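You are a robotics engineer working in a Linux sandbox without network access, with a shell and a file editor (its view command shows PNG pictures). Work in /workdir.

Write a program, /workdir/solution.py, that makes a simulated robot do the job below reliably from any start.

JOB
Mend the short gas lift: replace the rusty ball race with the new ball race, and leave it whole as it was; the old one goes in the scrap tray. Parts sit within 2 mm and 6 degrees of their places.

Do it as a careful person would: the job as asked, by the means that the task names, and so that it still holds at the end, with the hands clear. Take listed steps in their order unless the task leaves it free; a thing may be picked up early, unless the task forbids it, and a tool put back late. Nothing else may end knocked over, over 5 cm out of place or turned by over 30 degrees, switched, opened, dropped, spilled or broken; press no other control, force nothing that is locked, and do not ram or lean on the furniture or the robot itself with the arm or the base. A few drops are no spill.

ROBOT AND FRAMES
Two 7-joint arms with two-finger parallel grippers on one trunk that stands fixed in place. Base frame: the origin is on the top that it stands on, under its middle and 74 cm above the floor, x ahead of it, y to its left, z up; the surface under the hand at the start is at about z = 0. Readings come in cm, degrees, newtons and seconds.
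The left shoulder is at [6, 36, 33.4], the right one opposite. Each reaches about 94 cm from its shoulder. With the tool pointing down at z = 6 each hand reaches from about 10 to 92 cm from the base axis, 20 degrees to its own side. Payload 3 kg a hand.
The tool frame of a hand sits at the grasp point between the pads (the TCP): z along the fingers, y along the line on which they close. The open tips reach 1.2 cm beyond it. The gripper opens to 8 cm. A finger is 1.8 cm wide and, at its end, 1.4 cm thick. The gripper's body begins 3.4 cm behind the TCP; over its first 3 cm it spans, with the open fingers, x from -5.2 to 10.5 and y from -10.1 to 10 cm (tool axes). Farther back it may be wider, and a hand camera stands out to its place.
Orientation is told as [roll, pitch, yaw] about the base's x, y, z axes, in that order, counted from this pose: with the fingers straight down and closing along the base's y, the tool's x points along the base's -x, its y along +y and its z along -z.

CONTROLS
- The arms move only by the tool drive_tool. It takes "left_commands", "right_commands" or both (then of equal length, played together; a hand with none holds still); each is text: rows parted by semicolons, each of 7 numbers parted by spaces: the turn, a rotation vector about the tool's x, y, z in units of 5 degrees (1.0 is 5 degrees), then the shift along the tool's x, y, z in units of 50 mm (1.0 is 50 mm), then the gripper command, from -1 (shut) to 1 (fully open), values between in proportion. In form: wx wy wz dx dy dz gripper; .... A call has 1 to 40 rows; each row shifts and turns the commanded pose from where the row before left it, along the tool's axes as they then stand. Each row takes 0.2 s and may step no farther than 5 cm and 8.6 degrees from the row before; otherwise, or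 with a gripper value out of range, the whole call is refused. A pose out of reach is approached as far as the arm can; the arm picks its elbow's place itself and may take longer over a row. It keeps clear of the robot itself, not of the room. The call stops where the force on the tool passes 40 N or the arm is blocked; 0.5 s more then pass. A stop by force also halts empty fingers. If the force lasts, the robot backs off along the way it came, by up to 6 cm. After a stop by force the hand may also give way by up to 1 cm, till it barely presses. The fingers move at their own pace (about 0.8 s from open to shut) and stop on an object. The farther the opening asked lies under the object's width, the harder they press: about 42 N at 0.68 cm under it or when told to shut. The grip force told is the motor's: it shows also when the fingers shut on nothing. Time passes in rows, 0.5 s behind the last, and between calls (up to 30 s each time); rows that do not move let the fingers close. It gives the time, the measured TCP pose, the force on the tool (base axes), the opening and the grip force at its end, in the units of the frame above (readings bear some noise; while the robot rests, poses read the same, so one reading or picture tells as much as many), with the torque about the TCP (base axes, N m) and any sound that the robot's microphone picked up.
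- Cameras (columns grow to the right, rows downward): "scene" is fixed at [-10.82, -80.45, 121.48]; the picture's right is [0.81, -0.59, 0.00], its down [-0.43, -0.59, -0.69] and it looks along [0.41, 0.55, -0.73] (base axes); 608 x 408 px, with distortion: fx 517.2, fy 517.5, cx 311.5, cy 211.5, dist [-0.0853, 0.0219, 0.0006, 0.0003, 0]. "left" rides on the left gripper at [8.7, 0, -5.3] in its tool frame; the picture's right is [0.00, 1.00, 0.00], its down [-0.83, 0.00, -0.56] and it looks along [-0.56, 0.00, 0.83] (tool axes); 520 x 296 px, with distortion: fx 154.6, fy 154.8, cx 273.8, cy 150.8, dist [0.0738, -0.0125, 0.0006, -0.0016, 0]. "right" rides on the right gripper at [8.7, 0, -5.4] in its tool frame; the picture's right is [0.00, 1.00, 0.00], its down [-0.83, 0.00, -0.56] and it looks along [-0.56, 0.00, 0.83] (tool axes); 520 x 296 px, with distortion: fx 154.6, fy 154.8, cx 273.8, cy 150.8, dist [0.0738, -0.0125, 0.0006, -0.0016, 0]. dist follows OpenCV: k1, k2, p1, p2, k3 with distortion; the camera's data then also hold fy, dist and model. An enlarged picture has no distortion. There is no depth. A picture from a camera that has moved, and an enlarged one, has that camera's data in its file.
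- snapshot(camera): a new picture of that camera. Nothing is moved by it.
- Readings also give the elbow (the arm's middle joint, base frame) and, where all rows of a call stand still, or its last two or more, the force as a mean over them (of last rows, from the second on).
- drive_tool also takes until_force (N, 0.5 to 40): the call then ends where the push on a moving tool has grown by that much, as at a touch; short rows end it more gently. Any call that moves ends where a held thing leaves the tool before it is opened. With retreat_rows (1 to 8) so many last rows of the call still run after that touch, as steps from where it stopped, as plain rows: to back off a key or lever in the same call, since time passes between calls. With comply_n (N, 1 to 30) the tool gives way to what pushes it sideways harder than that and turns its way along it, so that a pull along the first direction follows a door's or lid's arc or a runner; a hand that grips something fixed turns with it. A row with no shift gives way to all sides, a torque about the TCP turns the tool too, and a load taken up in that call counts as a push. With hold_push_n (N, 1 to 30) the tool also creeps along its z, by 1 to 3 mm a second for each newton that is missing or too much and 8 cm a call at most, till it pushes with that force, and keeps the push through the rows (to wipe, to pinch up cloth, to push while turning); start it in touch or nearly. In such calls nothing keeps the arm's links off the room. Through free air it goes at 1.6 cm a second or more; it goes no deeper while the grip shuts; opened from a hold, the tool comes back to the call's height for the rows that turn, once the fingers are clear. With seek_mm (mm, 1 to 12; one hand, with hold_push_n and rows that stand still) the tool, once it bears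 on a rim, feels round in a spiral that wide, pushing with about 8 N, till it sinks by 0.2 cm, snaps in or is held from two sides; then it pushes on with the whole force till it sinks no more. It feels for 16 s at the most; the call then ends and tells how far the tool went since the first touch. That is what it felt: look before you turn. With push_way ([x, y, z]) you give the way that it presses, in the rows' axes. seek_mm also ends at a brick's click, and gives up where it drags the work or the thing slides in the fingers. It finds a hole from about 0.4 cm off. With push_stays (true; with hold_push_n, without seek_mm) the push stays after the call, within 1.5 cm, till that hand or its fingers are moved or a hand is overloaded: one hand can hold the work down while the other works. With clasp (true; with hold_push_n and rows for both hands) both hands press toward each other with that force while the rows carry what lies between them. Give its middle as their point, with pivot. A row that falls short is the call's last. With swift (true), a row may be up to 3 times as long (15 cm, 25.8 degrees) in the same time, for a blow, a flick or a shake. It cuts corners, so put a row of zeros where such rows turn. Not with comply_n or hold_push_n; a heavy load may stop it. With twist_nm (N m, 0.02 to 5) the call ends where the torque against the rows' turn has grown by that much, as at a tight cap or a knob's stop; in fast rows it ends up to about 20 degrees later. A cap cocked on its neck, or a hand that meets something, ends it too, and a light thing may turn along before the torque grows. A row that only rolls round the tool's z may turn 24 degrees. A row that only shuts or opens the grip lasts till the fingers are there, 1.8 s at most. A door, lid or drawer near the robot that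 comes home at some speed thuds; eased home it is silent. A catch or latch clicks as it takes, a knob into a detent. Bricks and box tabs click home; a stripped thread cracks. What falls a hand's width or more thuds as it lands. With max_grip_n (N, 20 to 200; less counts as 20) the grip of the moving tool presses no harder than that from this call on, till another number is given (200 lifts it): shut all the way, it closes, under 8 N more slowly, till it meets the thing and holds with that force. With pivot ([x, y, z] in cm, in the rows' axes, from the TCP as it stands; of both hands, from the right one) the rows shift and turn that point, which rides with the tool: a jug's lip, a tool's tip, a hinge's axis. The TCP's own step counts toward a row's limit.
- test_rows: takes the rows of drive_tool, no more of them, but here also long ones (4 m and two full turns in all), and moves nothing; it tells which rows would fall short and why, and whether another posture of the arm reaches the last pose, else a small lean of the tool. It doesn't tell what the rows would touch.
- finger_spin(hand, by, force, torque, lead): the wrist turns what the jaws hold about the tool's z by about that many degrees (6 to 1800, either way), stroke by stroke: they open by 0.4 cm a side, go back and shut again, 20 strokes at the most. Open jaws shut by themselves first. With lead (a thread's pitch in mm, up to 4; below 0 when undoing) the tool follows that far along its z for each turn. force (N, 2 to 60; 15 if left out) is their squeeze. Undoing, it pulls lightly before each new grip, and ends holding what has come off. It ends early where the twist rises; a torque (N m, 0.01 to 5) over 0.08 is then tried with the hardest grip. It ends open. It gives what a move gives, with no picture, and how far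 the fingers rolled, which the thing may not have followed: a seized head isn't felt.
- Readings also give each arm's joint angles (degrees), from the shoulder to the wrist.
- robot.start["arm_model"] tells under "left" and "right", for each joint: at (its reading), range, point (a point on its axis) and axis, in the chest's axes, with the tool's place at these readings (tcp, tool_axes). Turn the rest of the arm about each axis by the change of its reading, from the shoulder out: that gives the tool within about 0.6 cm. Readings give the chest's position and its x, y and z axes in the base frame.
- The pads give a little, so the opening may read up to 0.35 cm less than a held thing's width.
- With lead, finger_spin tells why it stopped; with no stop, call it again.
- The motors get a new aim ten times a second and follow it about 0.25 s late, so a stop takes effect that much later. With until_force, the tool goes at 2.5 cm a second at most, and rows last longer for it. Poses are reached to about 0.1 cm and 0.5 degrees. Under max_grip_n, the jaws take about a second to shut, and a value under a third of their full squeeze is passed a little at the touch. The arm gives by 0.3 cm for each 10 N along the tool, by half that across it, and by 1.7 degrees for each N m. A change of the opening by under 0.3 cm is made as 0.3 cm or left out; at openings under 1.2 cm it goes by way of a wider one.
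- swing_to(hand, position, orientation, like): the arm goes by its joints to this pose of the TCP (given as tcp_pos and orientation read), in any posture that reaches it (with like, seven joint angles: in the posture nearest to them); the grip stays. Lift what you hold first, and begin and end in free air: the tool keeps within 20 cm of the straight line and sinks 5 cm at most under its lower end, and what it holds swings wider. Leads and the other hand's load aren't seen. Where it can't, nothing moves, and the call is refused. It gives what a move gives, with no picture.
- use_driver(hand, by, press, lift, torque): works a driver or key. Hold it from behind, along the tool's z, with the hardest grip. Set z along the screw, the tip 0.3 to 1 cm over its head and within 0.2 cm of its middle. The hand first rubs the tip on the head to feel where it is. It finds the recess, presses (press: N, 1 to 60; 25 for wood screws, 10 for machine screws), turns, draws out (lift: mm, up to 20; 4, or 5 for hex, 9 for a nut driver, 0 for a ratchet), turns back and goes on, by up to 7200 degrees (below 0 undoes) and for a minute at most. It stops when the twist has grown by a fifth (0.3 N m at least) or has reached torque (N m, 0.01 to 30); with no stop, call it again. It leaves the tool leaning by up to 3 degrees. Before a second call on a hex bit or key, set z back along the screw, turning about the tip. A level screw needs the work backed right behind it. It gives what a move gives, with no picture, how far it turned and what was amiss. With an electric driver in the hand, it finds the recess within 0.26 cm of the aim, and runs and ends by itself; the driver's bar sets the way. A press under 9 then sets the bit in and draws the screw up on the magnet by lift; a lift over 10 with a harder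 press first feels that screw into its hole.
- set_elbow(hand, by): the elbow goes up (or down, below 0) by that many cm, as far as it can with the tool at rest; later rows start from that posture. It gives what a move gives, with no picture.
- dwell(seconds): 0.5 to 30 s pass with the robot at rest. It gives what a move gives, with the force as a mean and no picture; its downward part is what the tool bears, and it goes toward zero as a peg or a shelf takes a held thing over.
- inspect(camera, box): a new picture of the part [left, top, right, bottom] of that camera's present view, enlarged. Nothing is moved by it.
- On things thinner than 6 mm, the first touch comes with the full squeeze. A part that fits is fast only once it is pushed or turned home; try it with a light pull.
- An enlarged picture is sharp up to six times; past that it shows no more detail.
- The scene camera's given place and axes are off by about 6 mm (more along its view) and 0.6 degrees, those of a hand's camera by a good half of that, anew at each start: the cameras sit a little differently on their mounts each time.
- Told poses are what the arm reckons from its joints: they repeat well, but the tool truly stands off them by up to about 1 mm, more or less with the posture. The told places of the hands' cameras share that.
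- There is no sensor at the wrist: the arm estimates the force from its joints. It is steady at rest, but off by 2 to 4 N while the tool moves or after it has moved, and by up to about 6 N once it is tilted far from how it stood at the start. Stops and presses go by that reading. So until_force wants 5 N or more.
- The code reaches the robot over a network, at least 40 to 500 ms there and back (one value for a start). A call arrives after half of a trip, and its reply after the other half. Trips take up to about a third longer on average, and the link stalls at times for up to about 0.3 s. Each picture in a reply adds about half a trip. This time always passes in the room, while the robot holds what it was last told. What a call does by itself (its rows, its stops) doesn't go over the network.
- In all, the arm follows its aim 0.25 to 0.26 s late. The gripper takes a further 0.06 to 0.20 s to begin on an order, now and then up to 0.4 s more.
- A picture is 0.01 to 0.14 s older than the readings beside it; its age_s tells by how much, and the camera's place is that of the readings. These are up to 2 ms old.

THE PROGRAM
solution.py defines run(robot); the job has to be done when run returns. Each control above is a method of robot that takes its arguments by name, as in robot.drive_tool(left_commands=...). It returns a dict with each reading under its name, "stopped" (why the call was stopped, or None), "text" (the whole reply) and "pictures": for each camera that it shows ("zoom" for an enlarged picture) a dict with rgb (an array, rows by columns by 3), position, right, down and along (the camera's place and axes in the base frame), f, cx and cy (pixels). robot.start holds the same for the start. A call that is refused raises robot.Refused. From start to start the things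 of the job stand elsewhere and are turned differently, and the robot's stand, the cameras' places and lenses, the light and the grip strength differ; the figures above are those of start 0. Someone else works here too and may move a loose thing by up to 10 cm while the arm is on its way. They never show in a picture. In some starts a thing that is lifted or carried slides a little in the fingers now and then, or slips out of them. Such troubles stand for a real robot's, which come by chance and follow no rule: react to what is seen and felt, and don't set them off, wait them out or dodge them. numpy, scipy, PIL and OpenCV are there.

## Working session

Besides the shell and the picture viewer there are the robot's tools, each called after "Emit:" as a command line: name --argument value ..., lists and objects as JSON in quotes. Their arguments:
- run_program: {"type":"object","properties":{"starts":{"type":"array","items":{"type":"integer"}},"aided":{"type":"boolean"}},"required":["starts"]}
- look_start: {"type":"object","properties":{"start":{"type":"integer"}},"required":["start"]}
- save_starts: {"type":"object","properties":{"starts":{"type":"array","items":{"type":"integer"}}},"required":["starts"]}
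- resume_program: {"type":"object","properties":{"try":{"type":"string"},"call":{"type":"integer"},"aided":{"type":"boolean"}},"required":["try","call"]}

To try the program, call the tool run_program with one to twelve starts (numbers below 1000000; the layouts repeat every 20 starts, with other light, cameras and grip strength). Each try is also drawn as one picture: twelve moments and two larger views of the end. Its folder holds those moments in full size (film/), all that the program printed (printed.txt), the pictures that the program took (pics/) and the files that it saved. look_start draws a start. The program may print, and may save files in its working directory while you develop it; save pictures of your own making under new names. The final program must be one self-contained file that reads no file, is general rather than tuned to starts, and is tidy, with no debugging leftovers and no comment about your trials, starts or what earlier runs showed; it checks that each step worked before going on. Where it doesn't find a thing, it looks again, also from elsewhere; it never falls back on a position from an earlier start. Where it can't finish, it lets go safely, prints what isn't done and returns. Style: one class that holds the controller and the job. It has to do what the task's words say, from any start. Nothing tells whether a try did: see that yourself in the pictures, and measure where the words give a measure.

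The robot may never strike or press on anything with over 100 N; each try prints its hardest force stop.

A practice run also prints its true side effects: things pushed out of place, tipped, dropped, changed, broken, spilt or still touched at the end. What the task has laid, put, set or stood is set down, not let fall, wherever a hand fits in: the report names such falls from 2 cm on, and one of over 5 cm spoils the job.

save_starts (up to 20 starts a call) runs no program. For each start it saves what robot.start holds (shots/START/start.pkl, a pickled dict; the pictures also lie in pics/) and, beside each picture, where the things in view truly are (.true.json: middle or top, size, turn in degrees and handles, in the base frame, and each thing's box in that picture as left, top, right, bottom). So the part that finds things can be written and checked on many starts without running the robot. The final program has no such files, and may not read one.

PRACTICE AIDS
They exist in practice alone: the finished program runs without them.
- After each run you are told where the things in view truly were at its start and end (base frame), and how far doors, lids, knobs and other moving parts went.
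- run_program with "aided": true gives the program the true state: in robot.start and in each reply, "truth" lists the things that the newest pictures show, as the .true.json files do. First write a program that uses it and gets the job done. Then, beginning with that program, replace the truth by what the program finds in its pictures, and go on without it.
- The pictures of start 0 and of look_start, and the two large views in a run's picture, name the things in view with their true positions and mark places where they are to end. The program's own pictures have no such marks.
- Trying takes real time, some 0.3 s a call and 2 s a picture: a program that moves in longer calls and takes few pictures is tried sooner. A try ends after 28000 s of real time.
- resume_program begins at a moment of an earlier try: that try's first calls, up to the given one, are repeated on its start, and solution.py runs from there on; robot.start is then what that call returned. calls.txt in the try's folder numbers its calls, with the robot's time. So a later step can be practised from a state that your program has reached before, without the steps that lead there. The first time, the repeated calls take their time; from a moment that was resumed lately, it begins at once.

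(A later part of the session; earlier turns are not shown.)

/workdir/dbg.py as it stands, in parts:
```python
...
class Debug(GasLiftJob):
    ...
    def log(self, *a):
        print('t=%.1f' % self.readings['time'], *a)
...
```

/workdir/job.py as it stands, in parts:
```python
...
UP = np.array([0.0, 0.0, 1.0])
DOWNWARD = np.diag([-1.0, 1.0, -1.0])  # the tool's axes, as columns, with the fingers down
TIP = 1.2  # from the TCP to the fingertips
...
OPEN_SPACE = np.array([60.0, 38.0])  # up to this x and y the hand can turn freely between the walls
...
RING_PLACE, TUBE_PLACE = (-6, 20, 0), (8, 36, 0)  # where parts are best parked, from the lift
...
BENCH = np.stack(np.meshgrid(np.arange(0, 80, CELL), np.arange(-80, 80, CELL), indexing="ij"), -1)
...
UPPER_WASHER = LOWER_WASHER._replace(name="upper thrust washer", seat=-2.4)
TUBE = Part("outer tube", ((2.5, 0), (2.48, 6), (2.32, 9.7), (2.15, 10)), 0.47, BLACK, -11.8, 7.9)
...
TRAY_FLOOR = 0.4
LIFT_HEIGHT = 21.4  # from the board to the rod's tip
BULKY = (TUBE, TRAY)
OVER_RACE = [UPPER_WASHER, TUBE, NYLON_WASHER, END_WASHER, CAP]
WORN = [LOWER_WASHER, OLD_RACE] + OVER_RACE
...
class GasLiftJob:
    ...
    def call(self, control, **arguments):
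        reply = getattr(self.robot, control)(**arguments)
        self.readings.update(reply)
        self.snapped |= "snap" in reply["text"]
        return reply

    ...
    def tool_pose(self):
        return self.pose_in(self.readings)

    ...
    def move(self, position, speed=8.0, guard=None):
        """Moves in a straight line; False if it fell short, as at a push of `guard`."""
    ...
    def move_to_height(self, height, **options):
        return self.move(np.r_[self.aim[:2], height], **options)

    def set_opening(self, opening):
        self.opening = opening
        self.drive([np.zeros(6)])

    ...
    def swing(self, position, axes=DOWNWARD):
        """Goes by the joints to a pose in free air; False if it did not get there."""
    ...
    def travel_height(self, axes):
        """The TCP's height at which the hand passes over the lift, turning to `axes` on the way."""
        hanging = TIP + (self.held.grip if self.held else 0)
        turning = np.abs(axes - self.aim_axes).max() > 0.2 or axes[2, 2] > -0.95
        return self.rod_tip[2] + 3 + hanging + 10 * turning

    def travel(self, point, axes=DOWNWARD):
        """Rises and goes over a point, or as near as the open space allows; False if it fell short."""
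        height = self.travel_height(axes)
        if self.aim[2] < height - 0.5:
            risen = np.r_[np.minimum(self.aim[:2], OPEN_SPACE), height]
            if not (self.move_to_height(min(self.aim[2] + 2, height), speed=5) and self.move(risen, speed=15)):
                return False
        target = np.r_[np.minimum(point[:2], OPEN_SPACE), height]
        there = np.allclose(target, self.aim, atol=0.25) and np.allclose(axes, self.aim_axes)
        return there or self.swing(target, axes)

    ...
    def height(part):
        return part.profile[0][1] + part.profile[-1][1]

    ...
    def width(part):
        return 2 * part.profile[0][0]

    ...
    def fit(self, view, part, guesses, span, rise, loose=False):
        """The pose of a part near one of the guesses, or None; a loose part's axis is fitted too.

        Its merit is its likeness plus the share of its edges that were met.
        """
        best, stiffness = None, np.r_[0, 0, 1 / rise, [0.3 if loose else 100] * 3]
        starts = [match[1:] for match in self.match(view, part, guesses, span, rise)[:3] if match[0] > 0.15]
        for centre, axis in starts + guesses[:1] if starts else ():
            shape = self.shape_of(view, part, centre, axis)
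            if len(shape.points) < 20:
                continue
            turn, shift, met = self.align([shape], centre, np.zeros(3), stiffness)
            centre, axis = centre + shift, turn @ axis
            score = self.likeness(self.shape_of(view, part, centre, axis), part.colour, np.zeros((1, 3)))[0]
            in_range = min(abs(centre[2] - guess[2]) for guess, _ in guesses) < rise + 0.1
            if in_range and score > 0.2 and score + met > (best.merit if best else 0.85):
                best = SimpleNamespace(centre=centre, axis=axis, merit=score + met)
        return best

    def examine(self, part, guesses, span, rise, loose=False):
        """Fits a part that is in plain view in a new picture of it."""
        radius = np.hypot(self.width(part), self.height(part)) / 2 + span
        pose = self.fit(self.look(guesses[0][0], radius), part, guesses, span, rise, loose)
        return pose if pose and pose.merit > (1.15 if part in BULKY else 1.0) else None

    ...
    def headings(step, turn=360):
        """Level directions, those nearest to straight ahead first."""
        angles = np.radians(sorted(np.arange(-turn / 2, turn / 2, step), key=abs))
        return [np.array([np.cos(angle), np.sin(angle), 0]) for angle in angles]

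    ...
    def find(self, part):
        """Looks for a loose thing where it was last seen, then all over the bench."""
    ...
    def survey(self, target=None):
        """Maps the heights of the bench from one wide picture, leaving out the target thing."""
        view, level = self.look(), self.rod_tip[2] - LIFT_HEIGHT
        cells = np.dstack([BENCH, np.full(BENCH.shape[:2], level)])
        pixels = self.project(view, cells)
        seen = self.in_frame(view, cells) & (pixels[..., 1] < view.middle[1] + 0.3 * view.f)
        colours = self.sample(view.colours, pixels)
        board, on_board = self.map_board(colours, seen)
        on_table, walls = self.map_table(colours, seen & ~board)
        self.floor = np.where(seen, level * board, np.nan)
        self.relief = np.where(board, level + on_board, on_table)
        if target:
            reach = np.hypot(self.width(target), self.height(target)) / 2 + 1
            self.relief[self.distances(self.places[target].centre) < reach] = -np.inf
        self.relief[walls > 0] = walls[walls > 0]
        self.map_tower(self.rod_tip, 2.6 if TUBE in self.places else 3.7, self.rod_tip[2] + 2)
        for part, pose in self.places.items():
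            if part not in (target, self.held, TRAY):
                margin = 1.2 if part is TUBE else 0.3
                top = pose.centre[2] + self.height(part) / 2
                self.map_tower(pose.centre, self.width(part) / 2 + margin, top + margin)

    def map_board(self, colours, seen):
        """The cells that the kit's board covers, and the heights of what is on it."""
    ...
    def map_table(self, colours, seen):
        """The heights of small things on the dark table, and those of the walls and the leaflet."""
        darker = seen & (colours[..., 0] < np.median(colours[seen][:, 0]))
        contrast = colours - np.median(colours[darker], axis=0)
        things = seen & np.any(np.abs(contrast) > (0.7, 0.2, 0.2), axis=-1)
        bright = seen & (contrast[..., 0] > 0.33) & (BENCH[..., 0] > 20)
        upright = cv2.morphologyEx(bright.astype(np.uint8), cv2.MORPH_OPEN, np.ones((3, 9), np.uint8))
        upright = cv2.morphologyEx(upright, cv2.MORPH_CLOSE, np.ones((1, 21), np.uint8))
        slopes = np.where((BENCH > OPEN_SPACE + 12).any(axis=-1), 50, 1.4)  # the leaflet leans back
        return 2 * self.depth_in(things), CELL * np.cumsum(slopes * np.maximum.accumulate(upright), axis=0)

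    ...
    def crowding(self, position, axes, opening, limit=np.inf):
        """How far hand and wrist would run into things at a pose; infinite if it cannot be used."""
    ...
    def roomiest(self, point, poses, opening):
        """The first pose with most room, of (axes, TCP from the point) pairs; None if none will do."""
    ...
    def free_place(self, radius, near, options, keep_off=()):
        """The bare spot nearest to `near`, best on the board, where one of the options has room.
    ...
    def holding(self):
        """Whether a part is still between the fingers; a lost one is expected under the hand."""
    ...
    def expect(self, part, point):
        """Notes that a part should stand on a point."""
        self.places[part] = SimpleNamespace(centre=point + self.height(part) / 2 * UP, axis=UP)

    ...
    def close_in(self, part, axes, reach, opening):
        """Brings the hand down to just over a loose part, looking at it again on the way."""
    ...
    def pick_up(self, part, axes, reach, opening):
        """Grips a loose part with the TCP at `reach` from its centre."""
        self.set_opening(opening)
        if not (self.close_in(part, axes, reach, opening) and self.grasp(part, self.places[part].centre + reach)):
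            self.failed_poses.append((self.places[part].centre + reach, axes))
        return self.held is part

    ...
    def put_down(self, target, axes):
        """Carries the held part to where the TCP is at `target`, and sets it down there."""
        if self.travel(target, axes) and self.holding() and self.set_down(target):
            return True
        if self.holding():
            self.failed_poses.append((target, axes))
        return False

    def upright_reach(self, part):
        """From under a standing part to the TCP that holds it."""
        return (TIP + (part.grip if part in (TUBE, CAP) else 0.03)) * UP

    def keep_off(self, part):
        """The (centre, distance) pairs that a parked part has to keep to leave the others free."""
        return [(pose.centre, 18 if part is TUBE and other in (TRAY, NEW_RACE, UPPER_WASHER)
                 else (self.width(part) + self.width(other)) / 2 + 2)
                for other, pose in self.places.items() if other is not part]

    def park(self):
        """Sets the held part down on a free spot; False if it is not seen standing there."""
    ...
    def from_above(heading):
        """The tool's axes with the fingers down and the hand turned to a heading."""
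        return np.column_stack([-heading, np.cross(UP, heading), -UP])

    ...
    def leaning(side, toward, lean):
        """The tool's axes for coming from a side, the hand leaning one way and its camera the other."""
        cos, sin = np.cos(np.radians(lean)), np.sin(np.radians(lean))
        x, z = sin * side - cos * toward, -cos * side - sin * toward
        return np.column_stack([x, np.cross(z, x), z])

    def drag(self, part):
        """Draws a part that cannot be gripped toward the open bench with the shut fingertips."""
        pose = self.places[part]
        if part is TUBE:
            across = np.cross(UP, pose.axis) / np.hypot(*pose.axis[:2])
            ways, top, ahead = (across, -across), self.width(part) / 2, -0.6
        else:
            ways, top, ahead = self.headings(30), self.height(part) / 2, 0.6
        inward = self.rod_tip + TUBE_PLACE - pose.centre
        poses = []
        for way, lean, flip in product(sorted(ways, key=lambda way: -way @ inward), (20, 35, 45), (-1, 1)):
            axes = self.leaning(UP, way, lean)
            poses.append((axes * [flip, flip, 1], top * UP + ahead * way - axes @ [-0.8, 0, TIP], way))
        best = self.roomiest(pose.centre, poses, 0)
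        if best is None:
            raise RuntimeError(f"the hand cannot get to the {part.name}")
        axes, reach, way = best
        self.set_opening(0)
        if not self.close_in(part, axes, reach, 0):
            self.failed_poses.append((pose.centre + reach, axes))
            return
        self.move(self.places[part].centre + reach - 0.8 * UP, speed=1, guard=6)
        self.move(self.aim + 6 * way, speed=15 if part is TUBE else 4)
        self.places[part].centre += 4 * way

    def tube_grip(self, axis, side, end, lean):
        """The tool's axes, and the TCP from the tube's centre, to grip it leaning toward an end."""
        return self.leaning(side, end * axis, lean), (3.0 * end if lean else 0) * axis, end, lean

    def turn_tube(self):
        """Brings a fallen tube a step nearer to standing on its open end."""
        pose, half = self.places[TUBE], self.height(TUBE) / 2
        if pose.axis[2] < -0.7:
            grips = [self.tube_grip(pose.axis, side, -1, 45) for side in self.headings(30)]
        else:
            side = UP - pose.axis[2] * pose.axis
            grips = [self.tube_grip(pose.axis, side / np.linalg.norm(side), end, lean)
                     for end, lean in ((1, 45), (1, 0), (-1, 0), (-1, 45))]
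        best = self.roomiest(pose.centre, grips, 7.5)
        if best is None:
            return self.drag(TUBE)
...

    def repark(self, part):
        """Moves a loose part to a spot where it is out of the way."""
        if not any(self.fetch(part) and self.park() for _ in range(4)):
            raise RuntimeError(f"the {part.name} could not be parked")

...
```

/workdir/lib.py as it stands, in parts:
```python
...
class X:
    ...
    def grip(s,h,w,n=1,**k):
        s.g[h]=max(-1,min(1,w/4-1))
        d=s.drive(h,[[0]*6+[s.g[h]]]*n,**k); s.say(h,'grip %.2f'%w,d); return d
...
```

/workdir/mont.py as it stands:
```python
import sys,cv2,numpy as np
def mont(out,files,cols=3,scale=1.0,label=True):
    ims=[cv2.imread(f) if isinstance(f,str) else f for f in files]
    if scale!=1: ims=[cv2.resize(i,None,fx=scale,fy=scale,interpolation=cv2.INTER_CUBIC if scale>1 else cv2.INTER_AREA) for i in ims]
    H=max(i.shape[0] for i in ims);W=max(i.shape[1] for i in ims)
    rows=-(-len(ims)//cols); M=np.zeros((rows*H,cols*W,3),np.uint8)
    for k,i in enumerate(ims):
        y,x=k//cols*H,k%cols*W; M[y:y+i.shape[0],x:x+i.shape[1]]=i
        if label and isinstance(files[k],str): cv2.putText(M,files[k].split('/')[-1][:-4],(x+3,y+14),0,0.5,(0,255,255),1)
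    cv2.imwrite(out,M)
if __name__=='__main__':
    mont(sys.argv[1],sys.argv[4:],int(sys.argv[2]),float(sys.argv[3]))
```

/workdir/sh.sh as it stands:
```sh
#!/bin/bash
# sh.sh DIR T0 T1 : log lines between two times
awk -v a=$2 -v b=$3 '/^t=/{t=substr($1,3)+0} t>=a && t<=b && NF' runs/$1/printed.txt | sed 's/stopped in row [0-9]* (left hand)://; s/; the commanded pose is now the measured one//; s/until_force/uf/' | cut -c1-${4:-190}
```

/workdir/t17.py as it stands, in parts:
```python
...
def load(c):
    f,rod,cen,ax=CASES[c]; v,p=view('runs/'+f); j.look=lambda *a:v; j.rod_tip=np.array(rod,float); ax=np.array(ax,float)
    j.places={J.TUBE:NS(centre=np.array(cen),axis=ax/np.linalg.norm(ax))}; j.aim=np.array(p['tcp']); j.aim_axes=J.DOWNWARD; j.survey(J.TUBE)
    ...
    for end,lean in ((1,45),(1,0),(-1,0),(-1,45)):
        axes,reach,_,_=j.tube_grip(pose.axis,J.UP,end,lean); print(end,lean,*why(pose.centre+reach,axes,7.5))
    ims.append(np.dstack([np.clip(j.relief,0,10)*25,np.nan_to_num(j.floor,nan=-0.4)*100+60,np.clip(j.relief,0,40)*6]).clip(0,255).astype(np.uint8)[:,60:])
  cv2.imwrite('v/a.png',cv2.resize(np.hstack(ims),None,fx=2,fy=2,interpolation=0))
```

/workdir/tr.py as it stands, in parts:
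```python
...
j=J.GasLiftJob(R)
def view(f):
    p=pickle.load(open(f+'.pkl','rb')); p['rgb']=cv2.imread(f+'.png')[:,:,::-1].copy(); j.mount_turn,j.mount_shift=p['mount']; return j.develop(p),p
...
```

```bash
cd /workdir && ./sh.sh 035_start230 459 900 200 | head -50; ls runs/035_start230/map*
```

```text
t=459.1 #225 drive [48.23, 23.93, 6.84] [0.0, 44.5, 0.2] F [0.0, -0.9, 1.1] w 7.53 q 13 33 0 115 9 77 7 {'uf': 10} 
t=459.1   fit v064 outer tube [45.2  23.98  2.41] [ 0.999 -0.002 -0.032] merit 1.65 met 0.96 ERR [-0.   -0.02  0.01] tilt 90
t=460.4 #227 drive [48.24, 23.94, 6.86] [0.0, 44.5, 0.2] F [0.0, -1.0, 1.1] w 7.53 q 13 33 0 115 9 77 7  
t=462.9 #228 drive [48.2, 23.94, 2.72] [0.0, 44.5, 0.2] F [-0.7, -0.4, 0.7] w 7.53 q 12 38 0 113 9 73 6 {'uf': 8} 
t=464.2 #229 drive [48.15, 24.04, 2.34] [0.0, 44.5, 0.2] F [-0.9, -0.4, 0.8] w 7.53 q 12 38 0 113 9 72 6 {'uf': 8} 
t=466.0 #230 drive [48.16, 23.94, 2.33] [0.0, 44.5, 0.0] F [-0.7, -0.2, 0.5] w 4.65 q 13 38 0 113 9 72 6  
t=467.3 #231 drive [48.16, 23.94, 4.32] [0.0, 44.3, 0.0] F [-1.0, -1.1, -2.7] w 4.65 q 13 36 0 114 9 74 6  
t=470.8 #232 drive [48.05, 24.0, 44.22] [0.0, 44.4, 0.1] F [-1.1, -0.4, -2.5] w 4.65 q 11 7 0 93 9 123 13  
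t=475.8 #233 swing [35.5, 22.56, 44.27] [0.2, -45.1, 179.9] F [-0.1, -0.9, -1.0] w 4.65 q 18 -14 -2 118 13 119 -162  
t=489.7 #234 drive [35.49, 22.5, 11.05] [0.3, -45.1, 179.9] F [-0.2, -1.2, -0.7] w 4.65 q 18 13 0 140 13 71 -172 {'uf': 10} 
t=494.2 #235 drive [35.62, 22.48, 7.98] [0.2, -45.0, 180.0] F [-0.2, -1.2, 1.0] w 4.65 q 18 18 0 139 14 67 -173 {'uf': 6} TOUCH
t=495.5 #236 drive [35.47, 22.48, 8.0] [0.2, -45.0, 180.0] F [-0.4, -1.3, 1.0] w 6.05 q 18 18 0 140 14 67 -173  
t=497.2 #237 drive [35.47, 22.5, 12.5] [0.2, -45.0, 180.0] F [-0.3, -0.9, 0.1] w 6.05 q 17 11 0 140 13 73 -171  
t=498.5 #238 drive [35.49, 22.49, 14.5] [0.2, -45.0, 180.0] F [-0.2, -0.4, -1.1] w 6.05 q 17 8 1 140 13 76 -171  
t=500.8 #239 drive [35.48, 22.52, 36.52] [0.2, -44.9, 180.0] F [0.0, -1.2, 0.0] w 6.05 q 16 -12 0 127 12 108 -164  
t=506.1 #240 swing [35.53, 22.52, 36.4] [0.0, 0.0, 0.0] F [-0.6, -0.2, -0.9] w 6.05 q 24 -43 1 152 1 70 24  
t=506.1   fit v065 outer tube [35.8  22.48  4.57] [ 0.004 -0.003  1.   ] merit 1.32 met 0.70 ERR [ 0.2  -0.02 -0.43] tilt 0
t=507.8 #242 swing [35.85, 22.44, 26.4] [0.1, 0.0, -0.1] F [-1.2, -0.1, 0.9] w 6.05 q 23 -35 1 163 1 53 24  
Stopping, as the outer tube could not be picked up.
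Not done: take the lift apart.
Not done: put the rusty race in the scrap tray.
Not done: put the lift together with the new race.
Not done: press the cap home.
Not done: check that the rusty race is still in the tray.
t=511.0 #244 drive [35.79, 22.5, 44.03] [0.0, 0.0, 0.0] F [-0.6, -1.1, -1.1] w 6.05 q 23 -43 1 141 0 82 24  
runs/035_start230/map013.png
runs/035_start230/map017.png
runs/035_start230/map021.png
runs/035_start230/map025.png
runs/035_start230/map036.png
runs/035_start230/map042.png
runs/035_start230/map048.png
runs/035_start230/map054.png
runs/035_start230/map056.png
runs/035_start230/map062.png
runs/035_start230/map066.png
```

```bash
cd /workdir && python3 - <<'E'
s=open('job.py').read()
def rep(a,b,n=1):
    global s
    assert s.count(a)==n,(a,s.count(a))
    s=s.replace(a,b)
rep('''        bright = seen & (contrast[..., 0] > 0.33) & (BENCH[..., 0] > 20)
        upright = cv2.morphologyEx(bright.astype(np.uint8), cv2.MORPH_OPEN, np.ones((3, 9), np.uint8))
''','''        bright = seen & (contrast[..., 0] > 0.33)
        bright_behind, seen_behind = (np.cumsum(mask[::-1], axis=0)[::-1] for mask in (bright, seen))
        upright = (bright & (bright_behind > 0.5 * seen_behind) & (BENCH[..., 0] > 20)).astype(np.uint8)
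        upright = cv2.morphologyEx(upright, cv2.MORPH_OPEN, np.ones((3, 9), np.uint8))
''')
rep('''        for centre, axis in starts + guesses[:1] if starts else ():
''','''        starts += [(centre, -axis) for centre, axis in starts if part is TUBE and abs(axis[2]) < 0.7]
        for centre, axis in starts + guesses[:1] if starts else ():
''')
rep('(1.15 if part in BULKY else 1.0)','(1.1 if part in BULKY else 1.0)')
rep('''        height = self.travel_height(axes)
        if self.aim[2] < height - 0.5:
            risen = np.r_[np.minimum(self.aim[:2], OPEN_SPACE), height]
            if not (self.move_to_height(min(self.aim[2] + 2, height), speed=5) and self.move(risen, speed=15)):
                return False
        target = np.r_[np.minimum(point[:2], OPEN_SPACE), height]
''','''        height = self.travel_height(axes)
        risen, target = (np.r_[np.minimum(place[:2], OPEN_SPACE + 20 * np.minimum(tool[:2, 2], 0)), height]
                         for place, tool in ((self.aim, self.aim_axes), (point, axes)))
        if self.aim[2] < height - 0.5:
            if not (self.move_to_height(min(self.aim[2] + 2, height), speed=5) and self.move(risen, speed=15)):
                return False
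''')
open('job.py','w').write(s)
E
python3 t17.py; sed -n 1,30p t14.py
```

```text
== 222
1 45 body inf fingers 0.0 [[70, 29, 0, 73, -20, 118, -28], [69, 36, 0, 86, -18, 99, -21], [69, 52, 0, 85, -18, 85, -17]] inf
1 0 body 0.0 fingers 0.0 [[61, -4, 0, 118, 0, 66, -34], [61, 8, 0, 130, 0, 42, -34], [61, 30, 0, 129, 0, 22, -34]] 0.0
-1 0 body inf fingers 0.0 [None, None, None] inf
-1 45 body 3.8 fingers 0.0 [None, None, None] inf
== 225
1 45 body 0.0 fingers 0.0 [None, None, None] inf
1 0 body 0.0 fingers 0.0 [[21, -49, 0, 155, 0, 73, -177], None, [5, 16, 0, 164, -63, 0, -129]] inf
-1 0 body 0.0 fingers 0.0 [[21, -48, 0, 155, 0, 73, 3], None, [5, 16, 0, 164, -63, 0, 51]] inf
-1 45 body 0.0 fingers 0.0 [[20, -10, 0, 124, 1, 110, 2], [20, 3, 0, 137, 1, 85, 1], [20, 28, 0, 135, 2, 62, 1]] 0.0
== 228
1 45 body 0.0 fingers 0.0 [[-22, 32, 0, 73, 41, 94, 64], [-21, 41, 0, 83, 42, 80, 52], [-20, 58, 0, 77, 45, 71, 44]] inf
1 0 body inf fingers 0.0 [[-8, 21, 0, 86, 0, 74, 82], [-8, 29, 0, 99, 0, 52, 82], [-8, 46, 0, 97, 0, 36, 82]] inf
-1 0 body inf fingers 0.0 [[-8, 21, 0, 86, 0, 74, -98], [-8, 29, 0, 99, 0, 52, -98], [-8, 46, 0, 97, 0, 36, -98]] inf
-1 45 body inf fingers inf [[6, 22, 0, 89, -46, 79, -70], [5, 33, 0, 96, -50, 66, -57], [4, 52, 0, 90, -56, 58, -46]] inf
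import glob,pickle,cv2,numpy as np,job as J
from tr import j,view
from mont import mont
def wide(pats,cond=lambda p:p['tcp'][1]>12):
    for d in sorted(sum([glob.glob('runs/'+g+'*') for g in pats],[])):
        for m in sorted(glob.glob('%s/map*.png'%d)):
            n=m[-7:-4]; p=pickle.load(open('%s/v%s.pkl'%(d,n),'rb'))
            if cond(p): yield d+'/v'+n; break
if __name__=='__main__':
  ims=[]
  for f in wide(['031','032','033']):
    v,p=view(f); cells=np.dstack([J.BENCH,np.zeros(J.BENCH.shape[:2])]); px=j.project(v,cells)
    seen=j.in_frame(v,cells)&(px[...,1]<v.middle[1]+0.3*v.f); c=j.sample(v.colours,px); X,Y=J.BENCH[...,0],J.BENCH[...,1]
    T=seen&(Y>24)&(Y<50)&(X<66)&(c[...,0]>0); ref=np.median(c[T],0)
    q=lambda m:np.percentile(c[m&seen][:,0]-ref[0],[3,50,97]).round(2) if (m&seen).any() else None
    print(f[5:],ref.round(2),'table',q(T),'wall',q((Y>62)&(X<66)),'leaf',q((X>56)&(X<66)&(Y<-18)&(Y>-30)))
    im=np.clip((c[...,0]-ref[0])*160+110,0,255).astype(np.uint8)*seen
    ims.append(cv2.cvtColor(im[40:,60:].astype(np.uint8),cv2.COLOR_GRAY2BGR))
  mont('v/a.png',ims,5,1)
```

View /workdir/v/a.png

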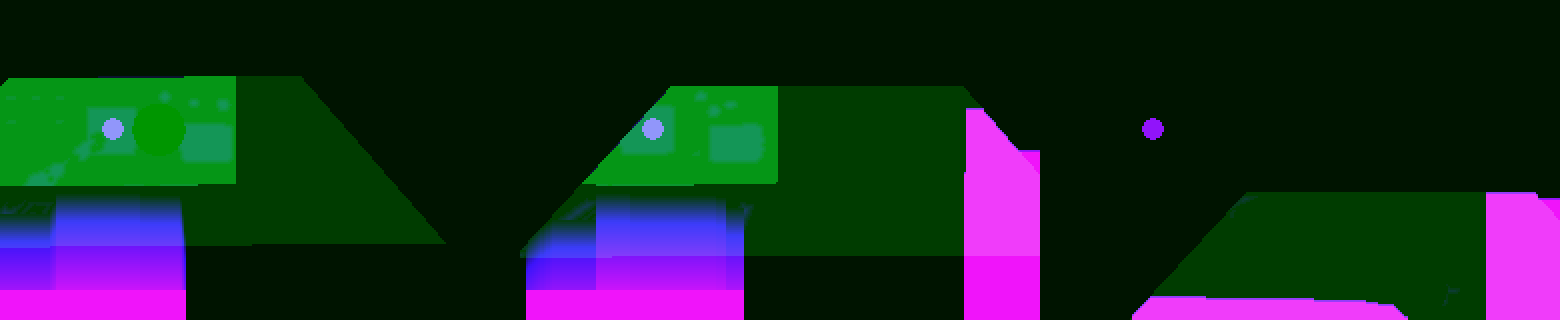

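```bash
cd /workdir && sed -i 's/bright_behind > 0.5 \* seen_behind/bright_behind > 0.25 * seen_behind/' job.py && cat > t15.py <<'E'
import glob,pickle,cv2,numpy as np,job as J,sys
from tr import j,view
from mont import mont
ims=[]
fs=[m[:-10]+'v'+m[-7:-4] for m in sorted(glob.glob('runs/03[345]_*/map*.png'))]
rng=np.random.default_rng(int(sys.argv[1]))
far=[f for f in fs if pickle.load(open(f+'.pkl','rb'))['tcp'][1]>18]
for f in list(rng.choice(far,24,replace=False))+list(rng.choice(fs,18,replace=False)):
    v,p=view(f); j.look=lambda:v
    j.rod_tip=np.array([32,-22,22.3]); j.survey()
    im=np.dstack([np.clip(j.relief,0,10)*25,np.nan_to_num(j.floor,nan=-0.4)*100+60,np.clip(j.relief,0,40)*6]).clip(0,255).astype(np.uint8)
    im=im[20:,80:].copy(); cv2.putText(im,f[14:],(2,10),0,0.35,(255,255,255),1); ims.append(im)
mont('v/a.png',ims,7,1)
E
python3 t15.py 1
```

```text
Traceback (most recent call last):
  File "/workdir/t15.py", line 8, in <module>
    for f in list(rng.choice(far,24,replace=False))+list(rng.choice(fs,18,replace=False)):
                  ~~~~~~~~~~^^^^^^^^^^^^^^^^^^^^^^
  File "numpy/random/_generator.pyx", line 920, in numpy.random._generator.Generator.choice
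ValueError: Cannot take a larger sample than population when replace is False
```

View /workdir/v/a.png

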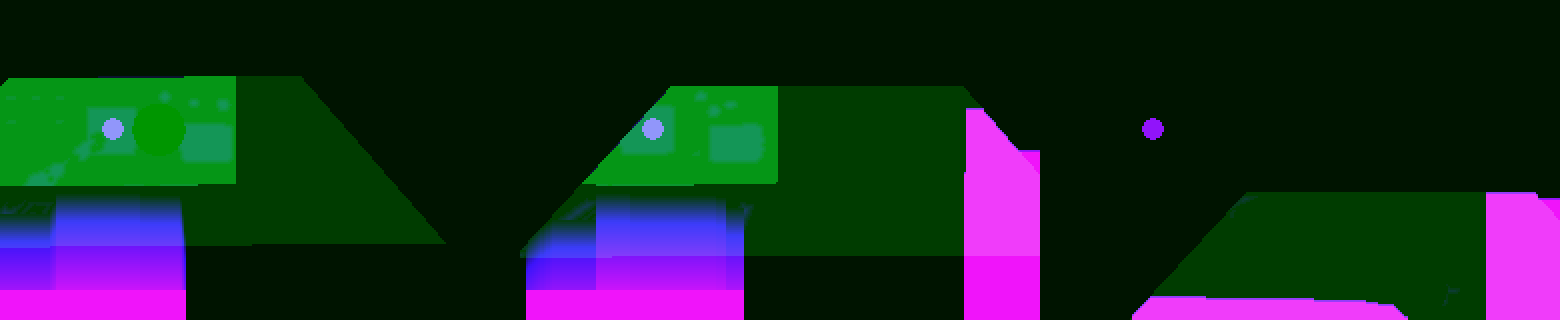

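```bash
cd /workdir && sed -i 's/rng.choice(far,24,replace=False)/far[:22]/; s/rng.choice(fs,18,replace=False)/rng.choice(fs,42-len(far[:22]),replace=False)/' t15.py && python3 t15.py 1
```

```text
(no output)
```

View /workdir/v/a.png

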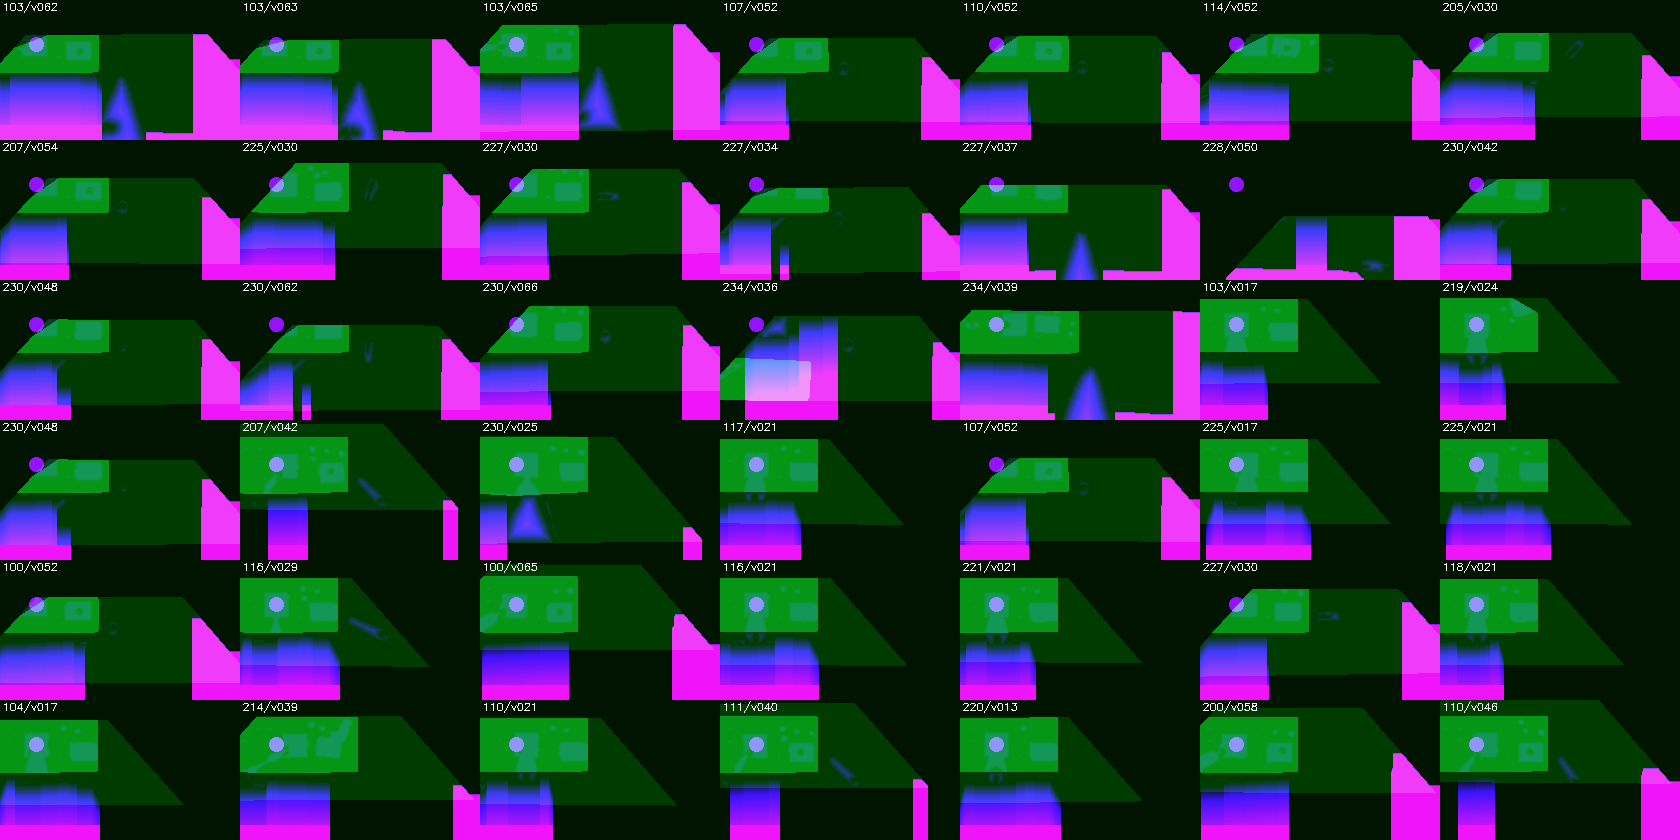

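```bash
cd /workdir && python3 - <<'E'
s=open('job.py').read()
def rep(a,b,n=1):
    global s
    assert s.count(a)==n,(a,s.count(a))
    s=s.replace(a,b)
rep('''        board, on_board = self.map_board(colours, seen)
''','''        board, on_board = self.map_board(colours, seen & (BENCH[..., 0] < self.rod_tip[0] + BOARD_AHEAD))
''')
rep('''LIFT_HEIGHT = 21.4  # from the board to the rod's tip
''','''LIFT_HEIGHT = 21.4  # from the board to the rod's tip
BOARD_AHEAD = 15.0  # the board ends within this distance ahead of the lift
''')
a=s.index('    def drag(self, part):'); b=s.index('    def repark(self, part):')
s=s[:a]+'''    def drag(self, part):
        """Draws a part that cannot be gripped toward the open bench with the shut fingertips."""
        pose = self.places[part]
        rolls = abs(pose.axis[2]) < 0.7
        if rolls:
            across = np.cross(UP, pose.axis) / np.hypot(*pose.axis[:2])
            touches = [(way, self.width(part) / 2 * UP - 0.6 * way + along * pose.axis)
                       for way in (across, -across) for along in (0, 3.5, -3.5)]
        else:
            touches = [(way, self.height(part) / 2 * UP + 0.6 * way) for way in self.headings(30)]
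        touches.sort(key=lambda touch: touch[0] @ (pose.centre - self.rod_tip - TUBE_PLACE))
        poses = []
        for (way, touch), lean, flip in product(touches, (20, 35, 45), (-1, 1)):
            axes = self.leaning(UP, way, lean)
            poses.append((axes * [flip, flip, 1], touch - axes @ [-0.8, 0, TIP], way))
        best = self.roomiest(pose.centre, poses, 0)
        if best is None:
            raise RuntimeError(f"the hand cannot get to the {part.name}")
        axes, reach, way = best
        self.set_opening(0)
        if self.close_in(part, axes, reach, 0):
            self.move(self.places[part].centre + reach - 0.8 * UP, speed=1, guard=6)
            self.move(self.aim + 6 * way, speed=12 if rolls else 4)
            self.places[part].centre += 6 * way
        else:
            self.failed_poses.append((pose.centre + reach, axes))

    def tube_grip(self, axis, side, end, lean):
        """The tool's axes, and the TCP from the tube's centre, to grip it leaning toward an end."""
        return self.leaning(side, end * axis, lean), (3.0 * end if lean else 0) * axis + 0.5 * side, lean

    def tube_grips(self, axis):
        """The ways to take the tube from a side, those from which it can be stood up first."""
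        if abs(axis[2]) > 0.7:
            end = np.sign(axis[2])
            return [self.tube_grip(end * UP, side, end, 45) for side in self.headings(30)]
        over = (UP - axis[2] * axis) / np.hypot(*axis[:2])
        sides = Rotation.from_rotvec(np.outer((0, 20, -20), axis), degrees=True).apply(over)
        return [self.tube_grip(axis, side, end, lean)
                for end, lean in ((1, 45), (1, 0), (-1, 0), (-1, 45)) for side in sides]

    def turn_tube(self):
        """Brings a fallen or hemmed-in tube a step nearer to standing free on its open end."""
        pose, half = self.places[TUBE], self.height(TUBE) / 2
        best = self.roomiest(pose.centre, self.tube_grips(pose.axis), 7)
        if best is None:
            return self.drag(TUBE)
        axes, reach, lean = best
        if not self.pick_up(TUBE, axes, reach, 7):
            return
        end = -np.sign(axes[:, 0] @ self.places[TUBE].axis)
        if (end, lean) == (1, 45):
            radius, lift = 3.3, half * UP
            options = [[self.tube_grip(UP, side, 1, 45), (DOWNWARD, self.upright_reach(TUBE) - lift)]
                       for side in self.headings(30)]
        else:
            radius, lift = half + 1, self.width(TUBE) / 2 * UP
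            options = [[self.tube_grip(axis, UP, end, lean), self.tube_grip(axis, UP, 1, 45)]
                       for axis in self.headings(30)]
        options = [[(grip[0], grip[1] + lift) for grip in grips] for grips in options]
        spot, (axes, reach) = self.free_place(radius, self.rod_tip + TUBE_PLACE, options, self.keep_off(TUBE))
        if self.put_down(spot + reach, axes):
            self.expect(TUBE, spot)
        elif self.held:
            self.park()

    def fetch(self, part):
        """Finds a loose part and picks it up upright, with the hand turned so that it has room."""
        reach = self.upright_reach(part) - self.height(part) / 2 * UP
        grips = [(self.from_above(heading), reach) for heading in self.headings(15)]
        opening = self.width(part) + 1.2
        for _ in range(12):
            pose = self.find(part)
            self.travel(pose.centre)
            self.survey(part)
            best = pose.axis[2] > 0.9 and self.roomiest(pose.centre, grips, opening)
            if best:
                return self.pick_up(part, *best, opening)
            if part is TUBE:
                self.turn_tube()
            else:
                self.drag(part)
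        raise RuntimeError(f"the {part.name} could not be picked up")

'''+s[b:]
open('job.py','w').write(s)
E
cat >> t17.py <<'E'
E
python3 - <<'E'
import re
s=open('/workdir/t17.py').read()
s=s.replace("axes,reach,_,_=j.tube_grip","axes,reach,_=j.tube_grip")
s=s.replace("    ims.append(np.dstack","""    b=j.roomiest(pose.centre,j.tube_grips(pose.axis),7); print('best',b and (b[0].round(2).tolist(),b[1],b[2]))
    def ci(part,axes,reach,o): print('drag',axes.round(2).tolist(),reach,j.crowding(pose.centre+reach,axes,0)); return False
    j.close_in=ci; j.set_opening=lambda o:0
    try: j.drag(J.TUBE)
    except RuntimeError as e: print(e)
    j.failed_poses=[]
    ims.append(np.dstack""")
open('/workdir/t17.py','w').write(s)
E
time python3 t17.py | grep -v '^-\?1 '
```

```text
== 222
best ([[0.08, 1.0, 0.0], [1.0, -0.08, 0.0], [0.0, 0.0, -1.0]], array([0. , 0. , 0.5]), 0)
drag [[0.94, -0.08, -0.34], [-0.07, -1.0, 0.03], [-0.34, -0.0, -0.94]] [-0.7  3.6  3.9] 0.0
== 225
best ([[0.95, -0.29, 0.1], [-0.3, -0.9, 0.33], [0.0, -0.34, -0.94]], array([-0.1, -0.2,  0.5]), 0)
drag [[0.29, 0.95, 0.1], [0.9, -0.3, 0.33], [0.34, -0.0, -0.94]] [0.3 0.9 3.9] 0.0
== 228
best None
drag [[-0.82, -0.0, 0.57], [-0.0, 1.0, -0.0], [-0.57, -0.0, -0.82]] [ 0.6 -3.5  3.9] 0.0
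real	0m2.179s
user	0m2.338s
sys	0m0.028s
```

```bash
cd /workdir && cat > stress2.py <<'E'


# ---- lays the tube down next to the wall or the leaflet, to practise recovery (never part of the final program) ----
class Walls(Debug):
    done = False
    def park(self):
        if self.held is TUBE and not self.done:
            self.done = True
            rng = np.random.default_rng(int(self.robot.start['pictures']['scene']['rgb'].sum()))
            mode = rng.choice(MODES); y0 = self.rod_tip[1]
            end = 1.0
            if mode == 'front': start, way, axis = np.array([50, rng.uniform(22, 34), 10.]), np.array([1., 0, 0]), np.array([0, -1., 0])
            if mode == 'left': start, way, axis = np.array([rng.uniform(42, 50), 30, 10.]), np.array([0, 1., 0]), np.array([1., 0, 0])
            if mode == 'leaflet': start, way, axis = np.array([37.5, y0 + 15.5, 13.]), np.array([1., 0, 0]), np.array([0, 1., 0])
            z = -axis; x = UP; axes = np.column_stack([x, np.cross(z, x), z])
            tilt = Rotation.from_rotvec(-25 * axes[:, 1], degrees=True).as_matrix(); axes = tilt @ axes
            if axes[2, 2] > 0: axes = tilt.T @ tilt.T @ axes
            self.log('PLACING', mode, start)
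            self.swing(np.r_[42, 14, 44.]); self.log('swung', self.swing(np.r_[start[:2], 36], axes))
            self.move(start + 1.5 * UP, guard=10)
            step = np.r_[0, 0, 0, way @ axes * (2.5 if mode == 'leaflet' else 4) / 5]
            n = 2 if mode == 'leaflet' else 3
            self.call('drive_tool', left_commands=';'.join(' '.join('%.4f' % v for v in np.r_[step, -1 if k < n - 2 else 1]) for k in range(n)))
            self.aim, self.aim_axes = self.tool_pose()
            self.move(self.aim - 6 * way + 12 * UP, guard=15); self.set_opening(0)
            self.log('FORCED DROP', self.holding())
            return False
        return super().park()
    def take_off(self, part, trim):
        if part is UPPER_WASHER: raise RuntimeError('the practice ends here')
        return super().take_off(part, trim)
MODES = ['front', 'left', 'leaflet']
def run(robot):
    try:
        Walls(robot).run()
    except Exception:
        import traceback; print(traceback.format_exc())
    print('\n' * 2600)
E
cat job.py dbg.py stress2.py > solution.py; python3 -c "import solution"
```

```text
(no output)
```

Emit:
run_program --starts '[240,241,242,243,245,247]' --aided true

```text
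start 240: the program ran to its end; ended at 456 s after 241 calls; force stops 0; side effects: none; picture: runs/036_start240/film.png
truly, at the start (base frame, cm): new ball race middle [24.0, -9.0, 2.0], turned -90.0 degrees; outer tube middle [32.0, -22.0, 15.5], turned -90.0 degrees; nylon washer middle [32.0, -22.0, 20.6], turned -90.0 degrees; end washer middle [32.0, -22.0, 21.0], turned -90.0 degrees; retaining cap middle [32.0, -22.0, 22.0], turned -90.0 degrees; lift scrap top [35.0, 0.0, 1.3], turned -90.0 degrees; gas lift leaflet middle [60.6, -16.3, 13.3], turned -87.0 degrees
truly, at the end (base frame, cm): rubber bumper middle [32.0, -22.0, 18.5], turned -90.0 degrees; new ball race middle [24.0, -9.0, 2.0], turned -90.0 degrees; thrust washer middle [32.0, -22.0, 20.0], turned -89.0 degrees; outer tube middle [37.6, 20.8, 2.4], turned -91.0 degrees; nylon washer middle [28.2, -8.0, 1.1], turned -85.0 degrees; end washer middle [22.4, 1.6, 1.1], turned -90.0 degrees; retaining cap middle [25.4, -2.0, 1.7], turned -90.0 degrees; lift scrap top [36.8, 27.8, 0.4], turned 179.0 degrees; scrap tray middle [36.8, 27.8, 1.3], turned 179.0 degrees

start 241: the program ran to its end; ended at 479 s after 262 calls; force stops 1, the hardest at 40 N; side effects: none; picture: runs/036_start241/film.png
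truly, at the start (base frame, cm): new ball race middle [24.0, -9.0, 2.0], turned -90.0 degrees; outer tube middle [32.0, -22.0, 15.5], turned -90.0 degrees; nylon washer middle [32.0, -22.0, 20.6], turned -90.0 degrees; end washer middle [32.0, -22.0, 21.0], turned -90.0 degrees; retaining cap middle [32.0, -22.0, 22.0], turned -90.0 degrees; lift scrap top [35.0, 0.0, 1.3], turned -90.0 degrees; gas lift leaflet middle [59.5, -26.7, 13.3], turned -86.0 degrees; clamped gas spring middle [32.0, -22.0, 11.6], turned -90.0 degrees
truly, at the end (base frame, cm): rubber bumper middle [32.0, -22.0, 18.5], turned -90.0 degrees; thrust washer middle [32.0, -22.0, 19.2], turned -90.0 degrees; new ball race middle [24.0, -9.0, 2.0], turned -90.0 degrees; thrust washer middle [32.0, -22.0, 20.0], turned -92.0 degrees; nylon washer middle [29.0, -8.1, 1.1], turned -90.0 degrees; rusty ball race middle [32.0, -22.0, 19.6], turned -90.0 degrees; clamped gas spring middle [32.0, -22.0, 11.6], turned -90.0 degrees; gas lift kit board middle [32.0, -22.0, 1.3], turned -90.0 degrees; gas lift leaflet middle [59.5, -26.7, 13.3], turned -86.0 degrees

start 242: the program ran to its end; ended at 310 s after 173 calls; force stops 0; side effects: none; picture: runs/036_start242/film.png
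truly, at the start (base frame, cm): new ball race middle [24.0, -9.0, 2.0], turned -90.0 degrees; outer tube middle [32.0, -22.0, 15.5], turned -90.0 degrees; nylon washer middle [32.0, -22.0, 20.6], turned -90.0 degrees; end washer middle [32.0, -22.0, 21.0], turned -90.0 degrees; retaining cap middle [32.0, -22.0, 22.0], turned -90.0 degrees; lift scrap top [35.0, 0.0, 1.3], turned -90.0 degrees; gas lift leaflet middle [58.2, -26.4, 13.3], turned -92.0 degrees
truly, at the end (base frame, cm): rubber bumper middle [32.0, -22.0, 18.5], turned -90.0 degrees; thrust washer middle [32.0, -22.0, 19.2], turned -90.0 degrees; new ball race middle [24.0, -9.0, 2.0], turned -90.0 degrees; thrust washer middle [32.0, -22.0, 20.0], turned -92.0 degrees; nylon washer middle [26.5, 6.0, 1.1], turned -92.0 degrees; end washer middle [22.9, 2.0, 1.1], turned -90.0 degrees; retaining cap middle [25.3, -2.0, 1.7], turned -90.0 degrees; rusty ball race middle [32.0, -22.0, 19.6], turned -90.0 degrees; lift scrap top [35.0, 0.0, 1.3], turned -90.0 degrees; clamped gas spring middle [32.0, -22.0, 11.6], turned -90.0 degrees; gas lift kit board middle [32.0, -22.0, 1.3], turned -90.0 degrees; gas lift leaflet middle [58.2, -26.4, 13.3], turned -92.0 degrees

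start 243: the program ran to its end; ended at 318 s after 173 calls; force stops 0; side effects: none; picture: runs/036_start243/film.png
truly, at the start (base frame, cm): new ball race middle [24.0, -9.0, 2.0], turned -90.0 degrees; outer tube middle [32.0, -22.0, 15.5], turned -90.0 degrees; nylon washer middle [32.0, -22.0, 20.6], turned -90.0 degrees; end washer middle [32.0, -22.0, 21.0], turned -90.0 degrees; retaining cap middle [32.0, -22.0, 22.0], turned -90.0 degrees; lift scrap top [35.0, 0.0, 1.3], turned -90.0 degrees; clamped gas spring middle [32.0, -22.0, 11.6], turned -90.0 degrees; gas lift leaflet middle [59.7, -30.1, 13.3], turned -93.0 degrees
truly, at the end (base frame, cm): rubber bumper middle [32.0, -21.9, 18.5], turned -90.0 degrees; thrust washer middle [32.0, -21.9, 19.2], turned -90.0 degrees; new ball race middle [23.9, -9.0, 2.0], turned -90.0 degrees; thrust washer middle [32.0, -21.9, 20.0], turned -90.0 degrees; outer tube middle [41.0, 17.0, 5.0], turned 50.0 degrees; nylon washer middle [26.0, 5.5, 1.1], turned -90.0 degrees; end washer middle [22.4, 1.5, 1.1], turned -93.0 degrees; retaining cap middle [25.4, -2.1, 1.7], turned -90.0 degrees; rusty ball race middle [32.0, -21.9, 19.6], turned -90.0 degrees; lift scrap top [35.0, 1.2, 1.3], turned -89.0 degrees; clamped gas spring middle [32.0, -22.0, 11.6], turned -90.0 degrees; gas lift kit board middle [32.0, -22.0, 1.3], turned -90.0 degrees

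start 245: the program ran to its end; ended at 405 s after 193 calls; force stops 0; side effects: none; picture: runs/036_start245/film.png
truly, at the start (base frame, cm): outer tube middle [32.0, -17.0, 15.5], turned -90.0 degrees; nylon washer middle [32.0, -17.0, 20.6], turned -90.0 degrees; end washer middle [32.0, -17.0, 21.0], turned -90.0 degrees; retaining cap middle [32.0, -17.0, 22.0], turned -90.0 degrees; lift scrap top [35.0, 5.0, 1.3], turned -90.0 degrees; gas lift leaflet middle [58.9, -12.1, 13.3], turned -92.0 degrees
truly, at the end (base frame, cm): rubber bumper middle [32.0, -17.0, 18.5], turned -90.0 degrees; thrust washer middle [32.0, -17.0, 19.2], turned -90.0 degrees; thrust washer middle [32.0, -17.0, 20.0], turned -90.0 degrees; rusty ball race middle [32.0, -17.0, 19.6], turned -90.0 degrees; clamped gas spring middle [32.0, -17.0, 11.6], turned -90.0 degrees; gas lift kit board middle [32.0, -17.0, 1.3], turned -90.0 degrees; gas lift leaflet middle [58.9, -12.1, 13.3], turned -92.0 degrees; teal t-shirt middle [14.2, -93.0, 5.1], its own corners (two of the hem, then the upper outer ends) [[16.9, -83.4, 0.2], [15.1, -88.2, 0.1], [4.6, -83.3, 1.3], [9.5, -84.9, 0.5]], the middle of its top edge [14.5, -96.5, 9.0], 12% lying open

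start 247: the program ran to its end; ended at 332 s after 173 calls; force stops 0; side effects: none; picture: runs/036_start247/film.png
truly, at the start (base frame, cm): new ball race middle [24.0, -4.0, 2.0], turned -90.0 degrees; outer tube middle [32.0, -17.0, 15.5], turned -90.0 degrees; nylon washer middle [32.0, -17.0, 20.6], turned -90.0 degrees; end washer middle [32.0, -17.0, 21.0], turned -90.0 degrees; retaining cap middle [32.0, -17.0, 22.0], turned -90.0 degrees; lift scrap top [35.0, 5.0, 1.3], turned -90.0 degrees; scrap tray middle [35.0, 5.0, 2.2], turned -90.0 degrees
truly, at the end (base frame, cm): rubber bumper middle [32.0, -17.0, 18.5], turned -90.0 degrees; thrust washer middle [32.0, -17.0, 19.2], turned -90.0 degrees; new ball race middle [24.0, -4.0, 2.0], turned -90.0 degrees; thrust washer middle [32.0, -17.0, 20.0], turned -90.0 degrees; outer tube middle [40.9, 21.5, 5.0], turned -9.0 degrees; retaining cap middle [24.9, 3.0, 1.7], turned -90.0 degrees; rusty ball race middle [32.0, -17.0, 19.6], turned -90.0 degrees; lift scrap top [35.0, 5.0, 1.3], turned -90.0 degrees; clamped gas spring middle [32.0, -17.0, 11.6], turned -90.0 degrees; gas lift kit board middle [32.0, -17.0, 1.3], turned -90.0 degrees; teal t-shirt middle [14.2, -93.0, 5.1], its own corners (two of the hem, then the upper outer ends) [[16.9, -83.4, 0.2], [15.0, -88.2, 0.1], [4.6, -83.3, 1.3], [9.5, -84.9, 0.5]], the middle of its top edge [14.4, -96.5, 9.0], 12% lying open; gas lift leaflet middle [57.9, -27.4, 13.3], turned -89.0 degrees
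```

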